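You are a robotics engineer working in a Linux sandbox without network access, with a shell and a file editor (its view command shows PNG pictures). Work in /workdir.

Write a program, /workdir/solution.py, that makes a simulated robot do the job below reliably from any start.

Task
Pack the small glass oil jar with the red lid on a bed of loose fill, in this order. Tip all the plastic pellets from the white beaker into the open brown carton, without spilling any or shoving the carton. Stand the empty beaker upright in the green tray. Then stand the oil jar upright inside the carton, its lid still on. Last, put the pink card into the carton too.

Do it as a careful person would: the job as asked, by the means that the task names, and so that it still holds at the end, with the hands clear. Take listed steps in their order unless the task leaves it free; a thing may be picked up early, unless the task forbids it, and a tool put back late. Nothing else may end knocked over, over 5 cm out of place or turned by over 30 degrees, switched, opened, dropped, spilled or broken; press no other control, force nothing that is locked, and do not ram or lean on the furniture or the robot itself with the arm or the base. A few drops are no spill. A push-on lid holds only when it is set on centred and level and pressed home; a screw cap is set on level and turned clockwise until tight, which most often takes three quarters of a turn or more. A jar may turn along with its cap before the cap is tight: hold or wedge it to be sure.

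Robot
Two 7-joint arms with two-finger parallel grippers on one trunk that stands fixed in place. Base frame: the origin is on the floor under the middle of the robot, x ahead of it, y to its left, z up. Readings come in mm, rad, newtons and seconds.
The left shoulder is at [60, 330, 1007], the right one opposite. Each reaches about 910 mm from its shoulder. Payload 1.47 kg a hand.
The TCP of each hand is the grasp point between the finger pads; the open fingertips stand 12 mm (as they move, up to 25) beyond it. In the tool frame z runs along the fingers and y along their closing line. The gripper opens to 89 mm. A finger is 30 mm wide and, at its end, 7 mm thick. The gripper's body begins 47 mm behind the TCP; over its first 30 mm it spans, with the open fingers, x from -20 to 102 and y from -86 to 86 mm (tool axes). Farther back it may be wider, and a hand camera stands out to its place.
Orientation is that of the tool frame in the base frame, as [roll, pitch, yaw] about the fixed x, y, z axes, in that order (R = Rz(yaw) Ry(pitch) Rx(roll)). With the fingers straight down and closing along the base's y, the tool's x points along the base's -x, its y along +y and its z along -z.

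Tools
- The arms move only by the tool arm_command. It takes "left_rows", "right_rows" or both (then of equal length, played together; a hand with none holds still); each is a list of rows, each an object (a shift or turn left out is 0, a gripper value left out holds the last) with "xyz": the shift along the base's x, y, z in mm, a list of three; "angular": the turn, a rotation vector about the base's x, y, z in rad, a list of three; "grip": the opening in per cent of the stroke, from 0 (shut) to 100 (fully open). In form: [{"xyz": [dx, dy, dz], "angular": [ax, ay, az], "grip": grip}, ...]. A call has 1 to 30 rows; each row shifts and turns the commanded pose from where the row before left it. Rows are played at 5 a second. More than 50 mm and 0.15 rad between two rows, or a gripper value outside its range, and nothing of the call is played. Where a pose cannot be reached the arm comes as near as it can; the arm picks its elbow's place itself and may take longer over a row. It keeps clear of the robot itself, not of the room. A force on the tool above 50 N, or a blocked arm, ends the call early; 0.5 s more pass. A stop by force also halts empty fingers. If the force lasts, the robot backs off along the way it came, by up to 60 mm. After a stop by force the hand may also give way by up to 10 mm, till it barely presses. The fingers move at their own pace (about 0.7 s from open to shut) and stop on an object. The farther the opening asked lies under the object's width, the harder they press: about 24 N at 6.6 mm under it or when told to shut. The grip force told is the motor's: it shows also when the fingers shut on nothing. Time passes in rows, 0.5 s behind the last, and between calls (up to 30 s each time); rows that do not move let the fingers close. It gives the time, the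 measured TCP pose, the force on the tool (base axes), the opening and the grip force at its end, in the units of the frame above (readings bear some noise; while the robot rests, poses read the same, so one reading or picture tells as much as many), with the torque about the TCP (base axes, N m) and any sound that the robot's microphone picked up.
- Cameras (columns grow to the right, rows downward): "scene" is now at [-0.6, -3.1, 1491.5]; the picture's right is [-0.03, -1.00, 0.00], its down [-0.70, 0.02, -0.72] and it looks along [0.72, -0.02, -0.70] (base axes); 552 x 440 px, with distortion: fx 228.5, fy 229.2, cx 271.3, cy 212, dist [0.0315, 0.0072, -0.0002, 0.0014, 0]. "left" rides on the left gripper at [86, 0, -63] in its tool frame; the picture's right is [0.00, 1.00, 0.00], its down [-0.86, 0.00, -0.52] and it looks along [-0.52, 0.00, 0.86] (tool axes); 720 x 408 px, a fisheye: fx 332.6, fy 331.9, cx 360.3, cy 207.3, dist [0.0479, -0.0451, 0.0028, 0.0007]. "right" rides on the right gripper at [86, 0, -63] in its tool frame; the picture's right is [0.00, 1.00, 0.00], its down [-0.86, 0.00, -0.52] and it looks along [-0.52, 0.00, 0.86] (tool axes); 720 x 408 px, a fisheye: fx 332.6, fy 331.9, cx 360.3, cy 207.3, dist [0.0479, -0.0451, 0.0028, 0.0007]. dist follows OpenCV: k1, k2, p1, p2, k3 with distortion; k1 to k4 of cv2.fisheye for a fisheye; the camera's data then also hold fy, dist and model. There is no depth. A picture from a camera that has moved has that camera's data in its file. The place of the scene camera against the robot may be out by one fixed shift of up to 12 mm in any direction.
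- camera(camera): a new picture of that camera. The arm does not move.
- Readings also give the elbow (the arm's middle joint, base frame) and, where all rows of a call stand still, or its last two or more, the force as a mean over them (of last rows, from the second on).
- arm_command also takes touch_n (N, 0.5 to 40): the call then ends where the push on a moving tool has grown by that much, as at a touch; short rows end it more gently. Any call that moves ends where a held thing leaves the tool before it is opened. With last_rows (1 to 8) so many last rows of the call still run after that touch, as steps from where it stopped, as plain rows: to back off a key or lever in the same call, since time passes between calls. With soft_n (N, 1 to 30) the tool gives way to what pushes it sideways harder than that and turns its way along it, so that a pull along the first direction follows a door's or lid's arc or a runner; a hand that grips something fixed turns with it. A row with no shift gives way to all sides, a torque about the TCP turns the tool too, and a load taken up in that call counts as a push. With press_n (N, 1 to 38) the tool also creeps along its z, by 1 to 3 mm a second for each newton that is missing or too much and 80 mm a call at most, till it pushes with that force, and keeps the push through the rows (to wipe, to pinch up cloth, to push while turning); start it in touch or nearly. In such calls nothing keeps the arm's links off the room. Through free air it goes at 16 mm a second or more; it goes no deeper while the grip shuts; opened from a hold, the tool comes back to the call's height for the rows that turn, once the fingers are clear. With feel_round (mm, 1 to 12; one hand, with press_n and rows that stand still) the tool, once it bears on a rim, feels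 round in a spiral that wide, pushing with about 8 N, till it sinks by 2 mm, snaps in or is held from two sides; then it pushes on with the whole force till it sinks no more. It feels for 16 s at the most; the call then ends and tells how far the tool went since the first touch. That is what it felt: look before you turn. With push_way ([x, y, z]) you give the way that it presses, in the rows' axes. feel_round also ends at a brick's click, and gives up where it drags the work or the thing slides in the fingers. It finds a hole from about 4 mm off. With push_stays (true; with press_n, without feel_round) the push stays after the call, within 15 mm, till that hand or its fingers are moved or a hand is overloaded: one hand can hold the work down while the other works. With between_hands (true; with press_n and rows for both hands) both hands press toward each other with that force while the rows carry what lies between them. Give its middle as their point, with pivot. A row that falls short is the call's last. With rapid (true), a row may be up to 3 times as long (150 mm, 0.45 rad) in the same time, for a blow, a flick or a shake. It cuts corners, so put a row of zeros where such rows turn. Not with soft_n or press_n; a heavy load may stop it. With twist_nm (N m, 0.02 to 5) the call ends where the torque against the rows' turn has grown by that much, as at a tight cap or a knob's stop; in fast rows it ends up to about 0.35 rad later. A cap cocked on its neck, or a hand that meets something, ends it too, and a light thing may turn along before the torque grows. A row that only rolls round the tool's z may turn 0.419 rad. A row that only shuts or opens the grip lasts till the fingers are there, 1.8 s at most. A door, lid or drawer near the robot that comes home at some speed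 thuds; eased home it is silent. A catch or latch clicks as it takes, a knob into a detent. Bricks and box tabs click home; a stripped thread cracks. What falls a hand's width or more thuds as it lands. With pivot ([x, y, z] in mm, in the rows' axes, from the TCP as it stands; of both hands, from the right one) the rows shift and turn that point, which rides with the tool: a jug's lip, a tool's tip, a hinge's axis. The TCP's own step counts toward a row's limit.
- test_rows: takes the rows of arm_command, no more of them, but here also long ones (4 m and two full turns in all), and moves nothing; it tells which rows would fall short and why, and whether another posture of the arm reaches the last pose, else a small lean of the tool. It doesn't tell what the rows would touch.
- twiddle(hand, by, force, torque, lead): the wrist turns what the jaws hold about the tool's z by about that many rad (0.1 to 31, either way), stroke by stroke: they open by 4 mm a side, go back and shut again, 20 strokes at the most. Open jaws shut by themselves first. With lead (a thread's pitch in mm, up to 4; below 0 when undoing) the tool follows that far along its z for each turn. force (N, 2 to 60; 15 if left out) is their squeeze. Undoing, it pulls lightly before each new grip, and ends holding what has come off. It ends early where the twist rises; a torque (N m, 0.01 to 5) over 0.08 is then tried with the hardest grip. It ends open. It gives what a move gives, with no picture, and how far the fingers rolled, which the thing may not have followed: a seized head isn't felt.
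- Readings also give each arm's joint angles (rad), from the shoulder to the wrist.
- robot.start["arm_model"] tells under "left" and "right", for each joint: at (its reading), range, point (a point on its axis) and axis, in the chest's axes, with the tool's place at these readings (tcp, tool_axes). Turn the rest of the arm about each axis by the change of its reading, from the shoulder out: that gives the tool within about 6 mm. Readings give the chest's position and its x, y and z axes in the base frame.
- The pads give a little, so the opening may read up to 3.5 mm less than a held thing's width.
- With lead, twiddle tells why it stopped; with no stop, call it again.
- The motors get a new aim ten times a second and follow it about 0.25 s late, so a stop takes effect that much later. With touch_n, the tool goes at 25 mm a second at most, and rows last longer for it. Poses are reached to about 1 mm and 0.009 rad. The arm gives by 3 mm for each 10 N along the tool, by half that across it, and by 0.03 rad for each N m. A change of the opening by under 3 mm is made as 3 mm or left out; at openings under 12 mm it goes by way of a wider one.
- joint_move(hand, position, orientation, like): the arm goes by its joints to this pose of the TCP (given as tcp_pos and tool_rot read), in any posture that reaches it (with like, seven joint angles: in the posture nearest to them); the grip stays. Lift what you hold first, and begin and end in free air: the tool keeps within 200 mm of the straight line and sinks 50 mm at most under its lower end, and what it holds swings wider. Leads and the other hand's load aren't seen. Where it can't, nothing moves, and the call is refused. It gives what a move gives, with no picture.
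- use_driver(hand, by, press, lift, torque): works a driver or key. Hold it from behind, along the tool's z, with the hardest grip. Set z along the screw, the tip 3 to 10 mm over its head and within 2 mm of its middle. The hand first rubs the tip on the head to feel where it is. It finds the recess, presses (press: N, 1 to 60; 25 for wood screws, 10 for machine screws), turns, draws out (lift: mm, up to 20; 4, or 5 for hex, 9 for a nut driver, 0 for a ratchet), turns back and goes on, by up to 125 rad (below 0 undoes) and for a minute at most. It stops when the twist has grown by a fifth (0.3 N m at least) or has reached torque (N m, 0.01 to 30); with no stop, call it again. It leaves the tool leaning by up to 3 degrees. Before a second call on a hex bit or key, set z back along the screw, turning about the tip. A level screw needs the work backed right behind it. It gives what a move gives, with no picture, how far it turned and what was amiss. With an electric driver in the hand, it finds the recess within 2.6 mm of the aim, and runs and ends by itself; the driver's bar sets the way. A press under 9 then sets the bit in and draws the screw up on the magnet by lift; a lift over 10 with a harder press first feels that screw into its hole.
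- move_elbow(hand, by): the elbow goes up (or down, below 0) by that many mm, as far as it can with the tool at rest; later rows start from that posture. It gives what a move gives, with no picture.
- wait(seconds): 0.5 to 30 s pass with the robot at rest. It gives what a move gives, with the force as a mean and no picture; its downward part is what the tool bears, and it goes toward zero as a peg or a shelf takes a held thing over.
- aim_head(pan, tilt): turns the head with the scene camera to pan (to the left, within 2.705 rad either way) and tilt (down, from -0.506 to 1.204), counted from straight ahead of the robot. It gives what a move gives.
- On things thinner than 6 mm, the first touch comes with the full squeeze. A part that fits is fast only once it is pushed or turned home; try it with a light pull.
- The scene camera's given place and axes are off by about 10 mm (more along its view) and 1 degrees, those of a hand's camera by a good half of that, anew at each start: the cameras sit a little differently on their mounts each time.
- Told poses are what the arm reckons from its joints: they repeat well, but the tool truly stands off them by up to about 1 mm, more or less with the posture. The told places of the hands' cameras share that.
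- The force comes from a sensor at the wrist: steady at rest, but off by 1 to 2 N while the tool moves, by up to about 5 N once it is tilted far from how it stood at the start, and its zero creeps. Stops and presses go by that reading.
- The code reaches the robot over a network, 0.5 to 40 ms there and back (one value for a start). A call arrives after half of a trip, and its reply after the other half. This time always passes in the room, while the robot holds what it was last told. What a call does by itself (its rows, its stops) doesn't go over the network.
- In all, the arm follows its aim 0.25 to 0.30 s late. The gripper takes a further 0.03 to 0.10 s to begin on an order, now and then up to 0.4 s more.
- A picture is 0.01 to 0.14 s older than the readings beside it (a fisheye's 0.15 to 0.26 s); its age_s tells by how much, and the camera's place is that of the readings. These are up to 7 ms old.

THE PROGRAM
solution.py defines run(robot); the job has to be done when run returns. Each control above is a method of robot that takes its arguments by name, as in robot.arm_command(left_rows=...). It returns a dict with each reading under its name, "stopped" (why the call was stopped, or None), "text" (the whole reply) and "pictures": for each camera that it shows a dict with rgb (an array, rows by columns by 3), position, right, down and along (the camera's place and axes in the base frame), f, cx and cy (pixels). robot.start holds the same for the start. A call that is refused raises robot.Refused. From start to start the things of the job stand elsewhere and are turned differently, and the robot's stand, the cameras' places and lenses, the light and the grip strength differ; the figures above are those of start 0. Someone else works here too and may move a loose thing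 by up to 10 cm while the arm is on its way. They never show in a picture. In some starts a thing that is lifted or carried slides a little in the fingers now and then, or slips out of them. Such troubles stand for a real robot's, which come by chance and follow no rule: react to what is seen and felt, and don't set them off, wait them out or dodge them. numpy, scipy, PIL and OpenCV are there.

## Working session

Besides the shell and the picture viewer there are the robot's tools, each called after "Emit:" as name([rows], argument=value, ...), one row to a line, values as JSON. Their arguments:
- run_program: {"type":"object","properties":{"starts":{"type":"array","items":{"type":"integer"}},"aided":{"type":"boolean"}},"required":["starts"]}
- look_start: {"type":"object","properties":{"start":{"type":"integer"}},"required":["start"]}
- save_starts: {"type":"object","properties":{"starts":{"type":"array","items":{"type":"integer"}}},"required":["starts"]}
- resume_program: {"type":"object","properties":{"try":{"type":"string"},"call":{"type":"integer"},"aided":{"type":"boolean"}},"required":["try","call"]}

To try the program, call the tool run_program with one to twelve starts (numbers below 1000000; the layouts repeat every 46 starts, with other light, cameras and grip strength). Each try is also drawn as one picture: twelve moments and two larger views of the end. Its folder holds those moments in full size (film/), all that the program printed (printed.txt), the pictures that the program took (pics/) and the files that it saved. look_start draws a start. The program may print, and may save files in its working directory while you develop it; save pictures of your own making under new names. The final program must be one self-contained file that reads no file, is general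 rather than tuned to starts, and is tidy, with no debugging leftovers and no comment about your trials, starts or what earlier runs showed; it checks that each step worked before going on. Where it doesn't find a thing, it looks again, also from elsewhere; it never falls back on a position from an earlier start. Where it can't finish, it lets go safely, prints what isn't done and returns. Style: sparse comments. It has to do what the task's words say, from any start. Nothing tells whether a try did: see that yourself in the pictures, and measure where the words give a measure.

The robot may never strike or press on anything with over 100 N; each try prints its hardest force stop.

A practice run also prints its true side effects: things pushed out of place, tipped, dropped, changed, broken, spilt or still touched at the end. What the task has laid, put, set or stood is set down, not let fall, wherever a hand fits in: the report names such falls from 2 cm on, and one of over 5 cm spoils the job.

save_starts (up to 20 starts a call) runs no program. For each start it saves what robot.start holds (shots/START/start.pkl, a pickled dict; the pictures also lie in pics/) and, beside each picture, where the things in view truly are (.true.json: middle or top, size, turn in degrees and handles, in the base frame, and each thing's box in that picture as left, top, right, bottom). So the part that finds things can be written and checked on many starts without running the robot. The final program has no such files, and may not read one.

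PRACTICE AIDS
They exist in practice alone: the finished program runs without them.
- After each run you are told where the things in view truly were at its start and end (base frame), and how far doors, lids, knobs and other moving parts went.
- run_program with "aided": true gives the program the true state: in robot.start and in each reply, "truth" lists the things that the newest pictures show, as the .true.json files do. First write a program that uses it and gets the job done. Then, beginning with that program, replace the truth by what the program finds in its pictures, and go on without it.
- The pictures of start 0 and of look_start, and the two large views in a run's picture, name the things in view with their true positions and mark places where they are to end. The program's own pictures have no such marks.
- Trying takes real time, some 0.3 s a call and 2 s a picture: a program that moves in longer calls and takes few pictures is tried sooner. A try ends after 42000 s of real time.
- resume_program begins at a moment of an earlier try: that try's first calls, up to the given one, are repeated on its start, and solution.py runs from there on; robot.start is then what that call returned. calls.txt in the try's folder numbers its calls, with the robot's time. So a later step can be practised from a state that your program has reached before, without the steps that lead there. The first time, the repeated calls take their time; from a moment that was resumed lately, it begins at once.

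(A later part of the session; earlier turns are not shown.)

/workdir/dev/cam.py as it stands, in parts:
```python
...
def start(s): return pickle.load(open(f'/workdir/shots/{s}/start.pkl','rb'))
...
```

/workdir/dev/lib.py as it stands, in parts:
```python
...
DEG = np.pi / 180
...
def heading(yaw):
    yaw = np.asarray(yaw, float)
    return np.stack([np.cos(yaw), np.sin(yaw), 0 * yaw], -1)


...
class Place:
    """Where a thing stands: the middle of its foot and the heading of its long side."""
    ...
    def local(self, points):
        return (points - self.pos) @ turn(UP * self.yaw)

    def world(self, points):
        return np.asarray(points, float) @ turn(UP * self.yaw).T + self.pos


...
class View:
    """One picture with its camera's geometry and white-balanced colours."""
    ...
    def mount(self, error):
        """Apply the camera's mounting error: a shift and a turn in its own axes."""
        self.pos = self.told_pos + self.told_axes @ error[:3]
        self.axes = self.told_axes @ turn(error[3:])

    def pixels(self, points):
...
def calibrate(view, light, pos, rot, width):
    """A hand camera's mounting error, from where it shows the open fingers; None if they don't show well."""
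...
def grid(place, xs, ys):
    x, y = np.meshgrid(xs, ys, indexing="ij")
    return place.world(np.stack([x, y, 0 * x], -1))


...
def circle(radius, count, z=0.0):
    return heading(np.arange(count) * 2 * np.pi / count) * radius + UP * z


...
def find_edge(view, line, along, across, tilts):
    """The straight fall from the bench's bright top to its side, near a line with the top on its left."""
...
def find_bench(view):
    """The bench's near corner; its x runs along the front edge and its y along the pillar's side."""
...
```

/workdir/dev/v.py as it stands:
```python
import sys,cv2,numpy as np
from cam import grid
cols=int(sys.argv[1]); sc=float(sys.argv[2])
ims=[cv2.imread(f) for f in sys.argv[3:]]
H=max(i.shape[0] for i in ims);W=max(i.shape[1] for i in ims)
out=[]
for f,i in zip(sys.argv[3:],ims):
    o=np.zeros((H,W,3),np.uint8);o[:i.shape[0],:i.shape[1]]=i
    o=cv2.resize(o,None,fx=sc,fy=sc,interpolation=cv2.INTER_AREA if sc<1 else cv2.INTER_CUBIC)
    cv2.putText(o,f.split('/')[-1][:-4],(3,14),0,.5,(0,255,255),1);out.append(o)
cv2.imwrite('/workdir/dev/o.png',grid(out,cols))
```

Emit:
run_program(starts=[0], aided=true)

```text
start 0: the program crashed; ended at 132 s after 83 calls; force stops 0; side effects: none; picture: runs/010_start0/film.png
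truly, at the start (base frame, mm): pellet beaker middle [657.0, -101.0, 785.0], turned 110.0 degrees; packing carton middle [508.0, 130.0, 780.0], turned -138.0 degrees; tray middle [803.0, -330.0, 737.0], turned 161.0 degrees; oil jar middle [694.0, 299.0, 782.0], turned 63.0 degrees; lot card middle [591.0, -205.0, 721.0], turned -41.0 degrees
truly, at the end (base frame, mm): pellet beaker middle [803.0, -330.0, 789.0], turned 72.0 degrees; packing carton middle [508.0, 130.0, 780.0], turned -138.0 degrees; tray middle [803.0, -330.0, 737.0], turned 161.0 degrees; oil jar middle [694.0, 299.0, 782.0], turned 63.0 degrees; lot card middle [591.0, -205.0, 721.0], turned -41.0 degrees; lid middle [694.0, 299.0, 849.0], turned 63.0 degrees; brass contact middle [802.0, 252.0, 727.0], turned 102.0 degrees; brass contact middle [830.0, 291.0, 727.0], turned -54.0 degrees; brass contact middle [872.0, 253.0, 727.0], turned 50.0 degrees; work lamp plug middle [677.0, 526.0, 860.0], turned 45.0 degrees; brass contact middle [892.0, 211.0, 727.0], turned -7.0 degrees; brass contact middle [742.0, 64.0, 727.0], turned -142.0 degrees; brass contact middle [827.0, 64.0, 727.0], turned -135.0 degrees; work lamp cord middle [1004.0, 270.0, 729.0]; brass contact middle [933.0, 85.0, 727.0], turned -149.0 degrees; small parts bin middle [1007.0, 405.0, 745.0], turned -105.0 degrees
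[32, 49] (0.39, 'direct') (0.4s)
   look 34 t=46 from [ 321.  379. 1212.] carton [-1.3 -0.1] jar [ 2.3 -0.8] (0.1s)
== stand_beaker 68.0
   plan [3] (0.4, 'direct') (0.0s)
   look 48 t=71 from [ 320.  380. 1213.] carton [-1.3  0.1] jar [ 1.3 -1.3] (0.1s)
   plan [3] (0.5, [1.8, 0.6, -2.0, 1.5, 0.7, 1.7, 2.1]) (0.0s)
   look 53 t=81 from [ 430.  220. 1232.] tray [-2.2 -4. ] jar [ 0.5 -0.7] (0.1s)
   plan [3] (0.25, [1.3, 1.1, -2.6, 1.9, 1.0, 2.3, 1.2]) (0.0s)
   plan [49] (0.22, 'direct') (0.5s)
   look 59 t=92 from [ 321.  379. 1213.] carton [-1.5  0.3] tray [-2.2 -4. ] jar [ 1.5 -1.3] card [-4.3 -5.3] (0.1s)
   stop 61 arm_command stopped in row 26 (right hand): the force on the tool changed by as much as was asked; the commanded pose now lies on the row's line, as far along as the tool got
   grip 62 right 88.8 0.2 [2.2, 1.0, -0.8] [799.4, -334.6, 797.0]
   look 66 t=107 from [ 715. -424. 1056.] carton [-1.5  0.3] beaker [-0.1 -1.6] (0.2s)
== pack_jar 106.9
   plan [3] (0.43, [-0.6, -0.7, 0.3, 2.0, 0.3, 1.7, 1.7]) (0.0s)
   plan [10] (0.22, [1.2, 1.4, -2.0, 1.2, 1.1, 2.2, 1.9]) (0.1s)
   look 71 t=117 from [ 490.  153. 1091.] carton [-1.4 -0.4] jar [ 0.8 -0.5] (0.1s)
   grip 72 left 88.8 0.1 [0.6, 0.3, -0.6] [518.7, 113.0, 997.2]
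   look 74 t=119 from [ 490.  153. 1091.] carton [-1.4 -0.2] jar [ 0.8 -0.4] (0.1s)
   plan [13, 13] (0.22, 'direct') (1.0s)
   plan [13, 13] (0.22, 'direct') (0.7s)
   plan [13, 13] (0.22, 'direct') (0.7s)
   look 77 t=126 from [ 656.  373. 1044.] carton [-1.4 -0.2] jar [ 0.2 -1. ] (0.1s)
   look 80 t=129 from [656. 373. 954.] carton [-1.4 -0.2] jar [-0.1 -0.2] (0.1s)
   look 83 t=132 from [655. 373. 884.] (0.0s)
Traceback (most recent call last):
  File "solution.py", line 1048, in run
    step()
    ~~~~^^
  File "solution.py", line 1000, in pack_jar
    self.take(PACKER, "jar", self.jar_stages, 0, 2 * JAR_R)
    ~~~~~~~~~^^^^^^^^^^^^^^^^^^^^^^^^^^^^^^^^^^^^^^^^^^^^^^
  File "solution.py", line 814, in take
    lifted = self.approach(hand, name, stages)
  File "solution.py", line 807, in approach
    drift = self.see(name, hand).pos - planned
            ~~~~~~~~^^^^^^^^^^^^
  File "solution.py", line 709, in see
    raise Trouble(f"the {name} is not where it was")
<run_path>.Trouble: the jar is not where it was
```

View /workdir/runs/010_start0/film.png

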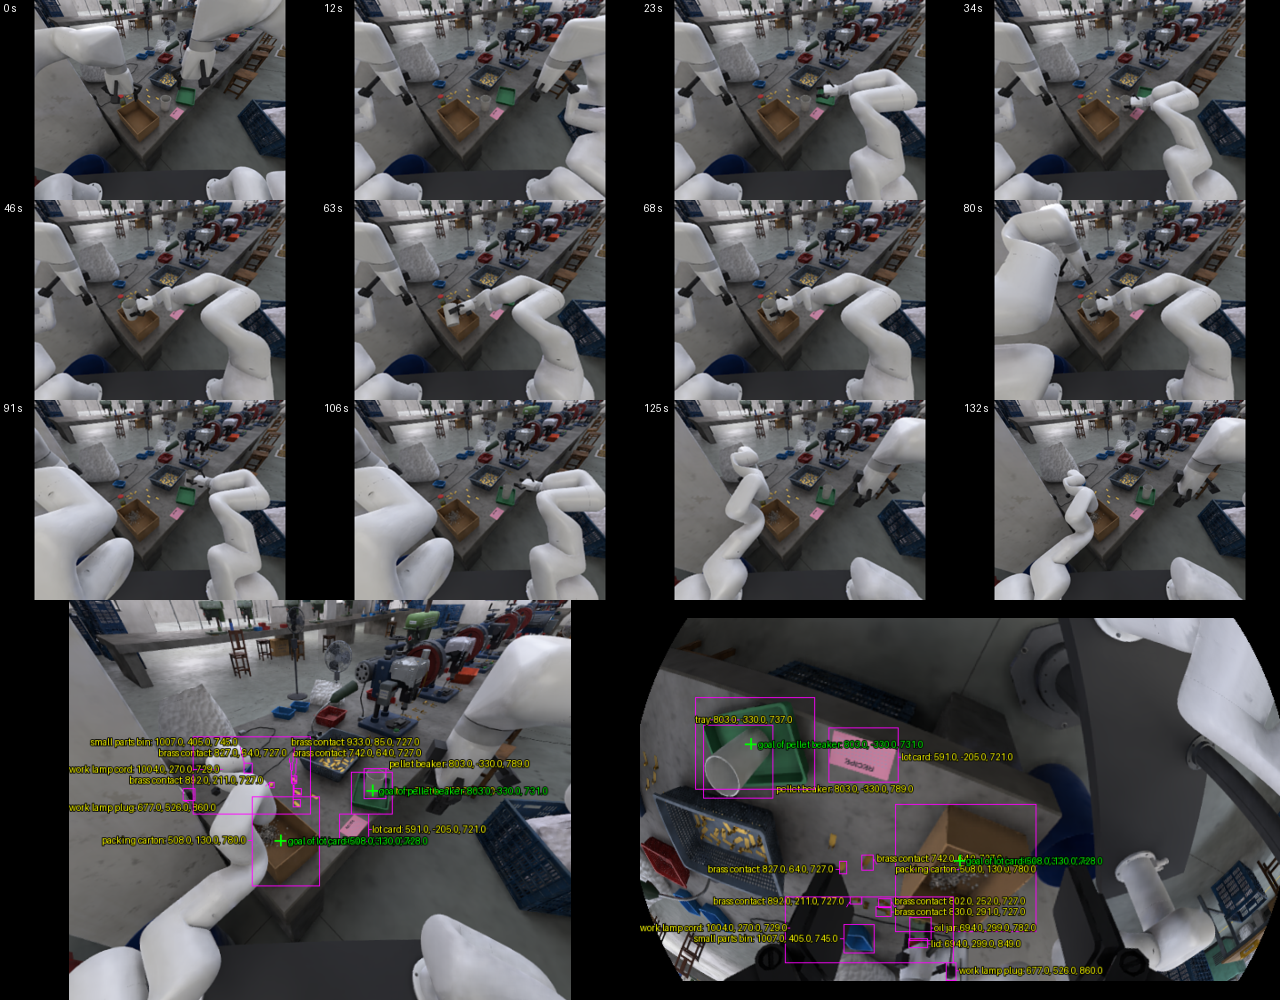

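```bash
cd /workdir/dev; head -42 ../runs/010_start0/printed.txt; ls ../runs/010_start0/pics/*.png | tail -n +4 | xargs python v.py 3 0.8
```

```text
== survey 0.0
   look 0 t=0 from [ 285.  130. 1207.] carton [-1.4 -1.4] tray [-3.2 -9. ] beaker [-2.9 -1.7] jar [ 1.7 -2.5] card [-1.7 -3.2] (0.3s)
   look 0 t=0 from [ 266. -157. 1290.] carton [-1.4 -1.4] tray [-5.5  0.8] beaker [-6.4  0.1] jar [ 1.7 -2.5] card [-4.8  0.7] (0.2s)
   plan [3] (0.28, [2.3, -1.4, -0.5, 1.8, -1.0, 2.6, -2.5]) (0.0s)
   plan [3] (0.27, [2.3, -1.5, -0.5, 1.8, -1.0, 2.6, -2.6]) (0.0s)
   look 6 t=9 from [ 321.  379. 1213.] carton [-1.5 -0.2] beaker [-6.4  0.1] jar [ 2.  -1.5] card [-4.8  0.7] (0.2s)
   look 8 t=10 from [ 313. -381. 1216.] carton [-1.5 -0.2] tray [-5.1 -2.6] beaker [2.1 0.9] jar [ 2.  -1.5] card [-4.8 -4.5] (0.2s)
== pour 10.2
   grip 9 right 88.8 0.1 [0.3, -0.1, 0.2] [381.0, -316.5, 1149.7]
   look 11 t=13 from [ 313. -380. 1216.] carton [-1.5 -0.2] tray [-4.5 -3.6] beaker [2.8 0.3] jar [ 2.  -1.5] card [-4.3 -5.3] (0.2s)
   plan [19, 32, 49] (0.81, [0.3, 0.7, -0.6, 1.8, 1.7, 1.7, -2.3]) (3.3s)
   look 17 t=24 from [ 642. -244. 1041.] carton [-1.6  5. ] beaker [ 1.  -1.5] jar [1.1 4.5] (0.1s)
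   look 20 t=30 from [ 644. -226.  912.] beaker [ 1.5 -2.3] (0.0s)
   look 23 t=32 from [ 650. -187.  904.] beaker [ 1.3 -2.6] (0.0s)
   look 26 t=35 from [ 655. -155.  896.] beaker [ 1.6 -2.7] (0.0s)
   grip 27 right 83.6 18.8 [3.1, 1.6, 0.9] [658.0, -106.2, 792.8]
   plan [32, 49] (0.39, 'direct') (0.4s)
   look 34 t=46 from [ 321.  379. 1212.] carton [-1.3 -0.1] jar [ 2.3 -0.8] (0.1s)
== stand_beaker 68.0
   plan [3] (0.4, 'direct') (0.0s)
   look 48 t=71 from [ 320.  380. 1213.] carton [-1.3  0.1] jar [ 1.3 -1.3] (0.1s)
   plan [3] (0.5, [1.8, 0.6, -2.0, 1.5, 0.7, 1.7, 2.1]) (0.0s)
   look 53 t=81 from [ 430.  220. 1232.] tray [-2.2 -4. ] jar [ 0.5 -0.7] (0.1s)
   plan [3] (0.25, [1.3, 1.1, -2.6, 1.9, 1.0, 2.3, 1.2]) (0.0s)
   plan [49] (0.22, 'direct') (0.5s)
   look 59 t=92 from [ 321.  379. 1213.] carton [-1.5  0.3] tray [-2.2 -4. ] jar [ 1.5 -1.3] card [-4.3 -5.3] (0.1s)
   stop 61 arm_command stopped in row 26 (right hand): the force on the tool changed by as much as was asked; the commanded pose now lies on the row's line, as far along as the tool got
   grip 62 right 88.8 0.2 [2.2, 1.0, -0.8] [799.4, -334.6, 797.0]
   look 66 t=107 from [ 715. -424. 1056.] carton [-1.5  0.3] beaker [-0.1 -1.6] (0.2s)
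== pack_jar 106.9
   plan [3] (0.43, [-0.6, -0.7, 0.3, 2.0, 0.3, 1.7, 1.7]) (0.0s)
   plan [10] (0.22, [1.2, 1.4, -2.0, 1.2, 1.1, 2.2, 1.9]) (0.1s)
   look 71 t=117 from [ 490.  153. 1091.] carton [-1.4 -0.4] jar [ 0.8 -0.5] (0.1s)
   grip 72 left 88.8 0.1 [0.6, 0.3, -0.6] [518.7, 113.0, 997.2]
   look 74 t=119 from [ 490.  153. 1091.] carton [-1.4 -0.2] jar [ 0.8 -0.4] (0.1s)
   plan [13, 13] (0.22, 'direct') (1.0s)
   plan [13, 13] (0.22, 'direct') (0.7s)
   plan [13, 13] (0.22, 'direct') (0.7s)
   look 77 t=126 from [ 656.  373. 1044.] carton [-1.4 -0.2] jar [ 0.2 -1. ] (0.1s)
   look 80 t=129 from [656. 373. 954.] carton [-1.4 -0.2] jar [-0.1 -0.2] (0.1s)
   look 83 t=132 from [655. 373. 884.] (0.0s)
Traceback (most recent call last):
```

View /workdir/dev/o.png

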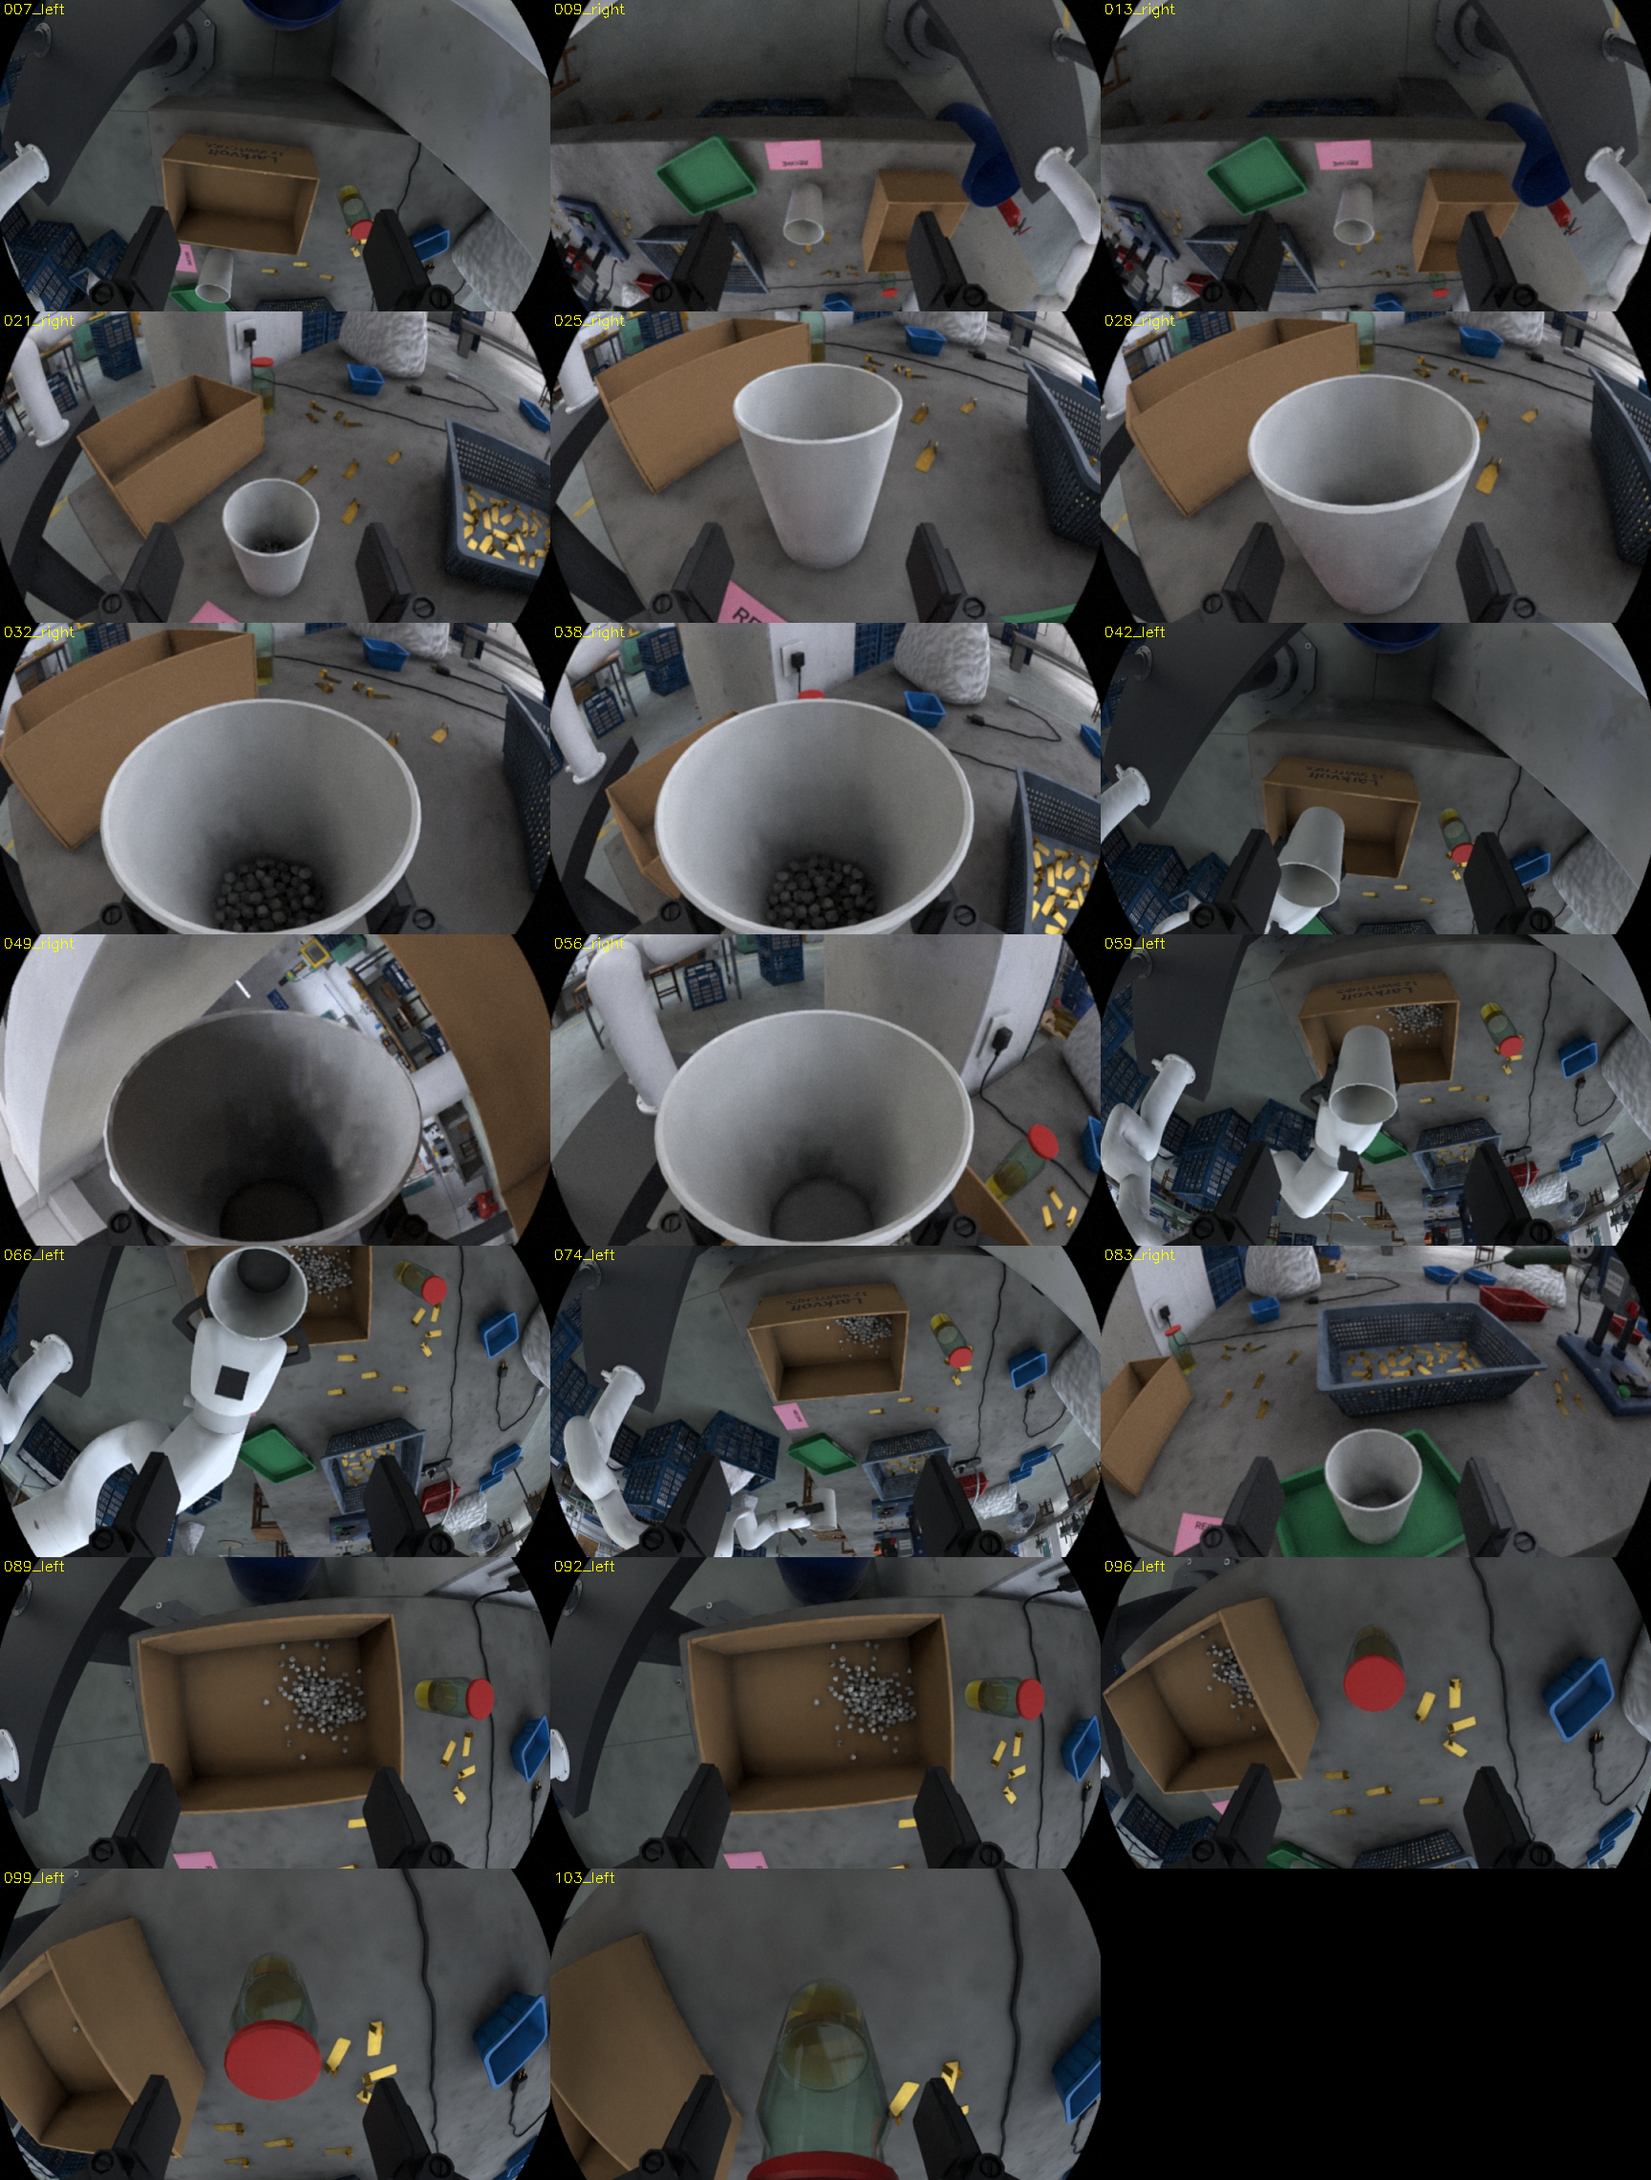

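```bash
cd /workdir/dev; wc -l src/*.py; cat > t17.py <<'E'
from lib import *;import cam,time,pickle
np.set_printoptions(precision=1,suppress=True,linewidth=200)
ims=[];R=[]
for s in range(52):
    d=cam.start(s);b=find_bench(View(d['pictures']['scene']));o=[]
    for h in ('left','right'):
        v=View(d['pictures'][h]);e=calibrate(v,v.light,np.array(d[h+'_tcp_pos']),Rotation.from_euler('xyz',d[h+'_tool_rot']).as_matrix(),d[h+'_gripper_width']);v.mount(e)
        s1,f=find_edge(v,Place(b.world([300,0,0]),b.yaw),np.arange(-260,261,4),np.arange(-45,45,1.),np.arange(-3,3.1,.25)*DEG)
        s2,g=find_edge(v,Place(b.world([0,250,0]),f.yaw-np.pi/2),np.arange(-250,220,4),np.arange(-45,45,1.),[0])
        ax,ay=heading(-45*DEG),heading(45*DEG)
        o+=[s1,f.yaw/DEG,f.pos@ay,b.local(v.pos)[1],s2,g.pos@ax,b.local(v.pos)[0]]
        if s in (2,4,11,39):
            im=np.clip(v.rgb*1.7,0,255).astype(np.uint8)
            for L in (f,g):
                for q in v.pixels(L.world(np.arange(-300,300,25)[:,None]*[1,0,0])):cv2.circle(im,(int(q[0]+.5),int(q[1]+.5)),1,(255,255,0),-1)
            ims.append(im[:,:,::-1])
    print(s,' '.join(f'{x:7.2f}' for x in o),'| head',round(b.world([300,0,0])@ay),round(b.world([0,250,0])@ax))
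cv2.imwrite('o.png',cam.grid(ims,2))
E
python t17.py
```

```text
   72 src/a_head.py
  263 src/b_vision.py
  186 src/c_plan.py
  224 src/d_body.py
  267 src/e_job.py
 1012 total
0    0.76  -45.00  233.49   68.12    0.81  111.62   26.07    0.75  -44.75  233.49 -148.62    0.34  111.62  215.15 | head 225 84
1    0.80  -44.50  286.55   45.56    0.46   45.10  -41.04    0.86  -44.50  276.55 -136.85    0.39   61.10  148.09 | head 281 40
2    0.93  -44.75  184.84  113.47    0.54  148.20  -14.02    0.91  -45.00  185.84 -128.95    0.34  162.20  205.93 | head 178 121
3    0.79  -44.75  187.00  121.89    0.64  108.29  -50.99    0.81  -45.00  185.00  -84.04    0.55  113.29  190.14 | head 188 103
4    0.97  -44.50  284.49   48.54    0.53   57.62   -1.83    0.85  -45.00  285.49  -93.29    0.28   64.62  198.51 | head 267 60
5    0.20  -43.00  227.08   86.08    0.52  114.75  -23.59    0.46  -43.75  231.08 -128.24    0.19  119.75  188.74 | head 213 112
6    0.48  -44.50  185.01  118.15    0.49  107.35   17.26    0.69  -43.75  183.01 -120.62    0.17  110.35  219.15 | head 181 81
7    0.86  -44.50  239.34   99.76    0.18   93.54  -23.38    0.81  -45.00  236.34  -89.08    0.02   25.54  221.29 | head 216 64
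8    0.93  -44.50  236.49   78.83    0.31   92.62  -33.90    0.84  -45.00  236.49 -135.36    0.27  114.62  202.11 | head 223 100
9    0.74  -44.75  185.46  134.18    0.64  147.22  -37.24    0.75  -44.00  180.45 -100.48    0.19  156.22  148.29 | head 159 154
10    0.82  -45.00  184.38   95.38    0.73  154.94  -18.15    0.86  -45.25  184.38 -116.56    0.22  164.94  158.59 | head 191 146
11    0.85  -45.00  235.02   94.97    0.49  109.45  -69.23    0.89  -44.75  236.02  -64.95    0.34  113.45  172.83 | head 217 107
12    0.32  -43.25  233.78   90.98    0.41  145.22  -49.03    0.55  -43.25  230.78 -108.11    0.11  173.20  141.17 | head 223 134
13    0.76  -45.00  185.49  128.05    0.09   13.62   17.78    0.78  -44.75  183.49  -62.24    0.04   22.62  244.09 | head 181 52
14    0.44  -44.00  235.28   69.69    0.67  145.69  -28.32    0.58  -44.00  233.28 -129.82    0.29  166.68  147.01 | head 225 144
15    0.75  -44.50  283.49   41.51    0.33   93.62  -23.95    0.68  -45.00  276.49 -144.37    0.01   41.62  216.24 | head 279 60
16    0.70  -43.75  237.58   42.17    0.78  152.74  -24.93    0.89  -44.00  230.58 -189.58    0.21  157.74  162.97 | head 240 152
17    0.87  -44.75  186.68   92.55    0.59  104.20   -6.68    0.80  -45.00  184.68  -98.22    0.27  113.20  207.56 | head 201 95
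18    0.91  -44.25  286.33   45.36    0.60   52.17   14.02    0.90  -44.00  281.33 -137.88    0.06   62.17  249.47 | head 278 25
19    0.86  -44.75  237.49  153.95    0.20   97.62  -25.28    0.88  -45.00  236.49 -100.72    0.06  115.62  200.41 | head 229 92
20    0.72  -44.75  234.96   69.51    0.16  105.69    5.02    0.70  -43.75  232.96 -100.30    0.07  118.68  210.85 | head 229 80
21    0.87  -44.50  236.39   80.35    0.50  143.76  -61.20    0.89  -45.00  233.39 -110.40    0.23  163.76  142.55 | head 221 150
22    0.71  -44.50  238.85   79.87    0.50  101.62   -8.88    0.69  -45.00  229.85 -104.03    0.22  114.62  203.80 | head 225 86
23    0.59  -44.75  286.49   37.15    0.48  108.62  -48.57    0.77  -45.25  278.49 -163.93    0.30  113.62  180.24 | head 277 102
24    0.75  -44.50  189.41  124.50    0.81  105.76  -39.44    0.76  -45.00  184.41 -140.33    0.35  112.76  193.44 | head 186 113
25    0.59  -44.25  233.88   63.10    0.52  106.55   -2.77    0.64  -43.75  231.88 -119.55    0.09  120.55  199.38 | head 235 88
26    0.83  -44.50  236.49   70.81    0.39   92.62  -35.37    0.76  -44.00  231.49  -96.14    0.08  113.62  182.55 | head 239 90
27    0.90  -44.75  235.89   86.65    0.56  114.41  -87.14    0.79  -45.00  236.89 -460.04    0.00   81.41  478.67 | head 241 121
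28    0.92  -44.25  236.87   77.59    0.80  104.62   -3.81    0.70  -45.00  234.87 -463.19    0.00   50.62  509.01 | head 230 92
29    0.78  -44.50  234.83   81.01    0.61  109.41  -81.03    0.81  -43.75  231.83 -134.07    0.11  117.41  179.97 | head 241 117
30    0.91  -44.75  236.49   88.35    0.37   88.62  -74.77    0.87  -45.00  234.49 -102.64    0.31  112.62  192.79 | head 235 80
31    0.94  -44.75  234.91   59.03    0.57  100.42  -25.87    0.91  -45.25  234.91 -130.83    0.06  115.42  182.13 | head 251 91
32    0.14  -43.00  178.56  125.06    0.43  107.35  -13.57    0.70  -45.00  176.55 -117.50    0.64  117.36  196.65 | head 187 102
33    0.10  -42.25  222.77  186.62    0.57   97.22  -34.52    0.30  -45.00  230.78 -144.85    0.04  105.24  221.19 | head 213 74
34    0.76  -45.00  233.24   84.38    0.33   98.48   -2.36    0.75  -45.25  233.24 -104.69    0.25  116.48  222.73 | head 210 75
35    0.76  -44.00  285.87   23.29    0.68  100.15  -16.01    0.73  -45.00  277.88 -189.05    0.15  114.16  214.16 | head 281 87
36    0.74  -45.00  183.34  125.29    0.51   98.16   18.56    0.69  -45.25  184.34  -65.85    0.02   44.16  250.97 | head 168 56
37    0.34  -44.25  186.40  102.11    0.72  152.44    5.23    0.71  -44.00  180.40 -152.20    0.10  170.44  198.77 | head 178 130
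38    0.77  -44.75  235.49   74.40    0.80  108.62  -15.63    0.70  -44.25  228.49 -147.11    0.30  112.62  179.35 | head 227 114
39    0.93  -44.75  235.16   43.88    0.48   98.50  -49.47    0.91  -44.75  239.16 -106.15    0.31  111.50  175.40 | head 257 102
40    0.91  -44.75  238.54   55.37    0.35  144.80  -78.66    0.96  -45.25  234.54 -160.19    0.24  161.80  151.09 | head 246 156
41    0.59  -44.25  288.22   86.32    0.28  100.33  -35.62    0.74  -46.00  282.23 -134.97    0.35  116.33  177.20 | head 302 82
42    0.62  -44.75  185.74  115.26    0.34  103.91    4.36    0.71  -45.00  186.74 -140.40    0.09  112.91  234.37 | head 195 72
43    0.92  -44.75  234.71   73.51    0.20   94.32    7.95    0.80  -45.25  232.71 -153.12    0.00   28.32  244.18 | head 246 53
44    0.81  -44.75  184.95   92.41    0.80  106.84   -6.31    0.75  -45.00  185.95 -101.28    0.12  115.84  191.24 | head 203 96
45    0.66  -45.00  283.52   36.74    0.48  158.10 -130.11    0.63  -44.75  279.52 -142.24    0.30  164.10  117.10 | head 288 161
46    0.69  -44.25  236.49   76.29    0.84  105.62   -4.10    0.75  -44.75  228.49 -174.78    0.13  113.62  229.89 | head 229 82
47    0.84  -44.50  286.50   36.65    0.65   57.04    5.55    0.83  -44.75  275.50 -135.14    0.14   63.04  233.56 | head 274 46
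48    0.90  -44.75  186.68  105.61    0.51  146.29  -42.05    1.01  -45.00  185.68 -127.86    0.42  163.29  180.44 | head 188 139
49    0.58  -44.75  185.55  213.17    0.39  102.46  -40.42    0.71  -45.00  184.55  -58.95    0.36  116.46  187.45 | head 181 102
50    0.93  -44.50  284.65   26.14    0.39   48.00  -54.69    0.95  -44.00  282.65 -190.94    0.17   63.00  224.27 | head 299 61
51    0.21  -43.75  237.47   92.76    0.77  110.11    8.86    0.44  -44.00  231.48 -104.16    0.20  118.11  184.32 | head 200 98
```

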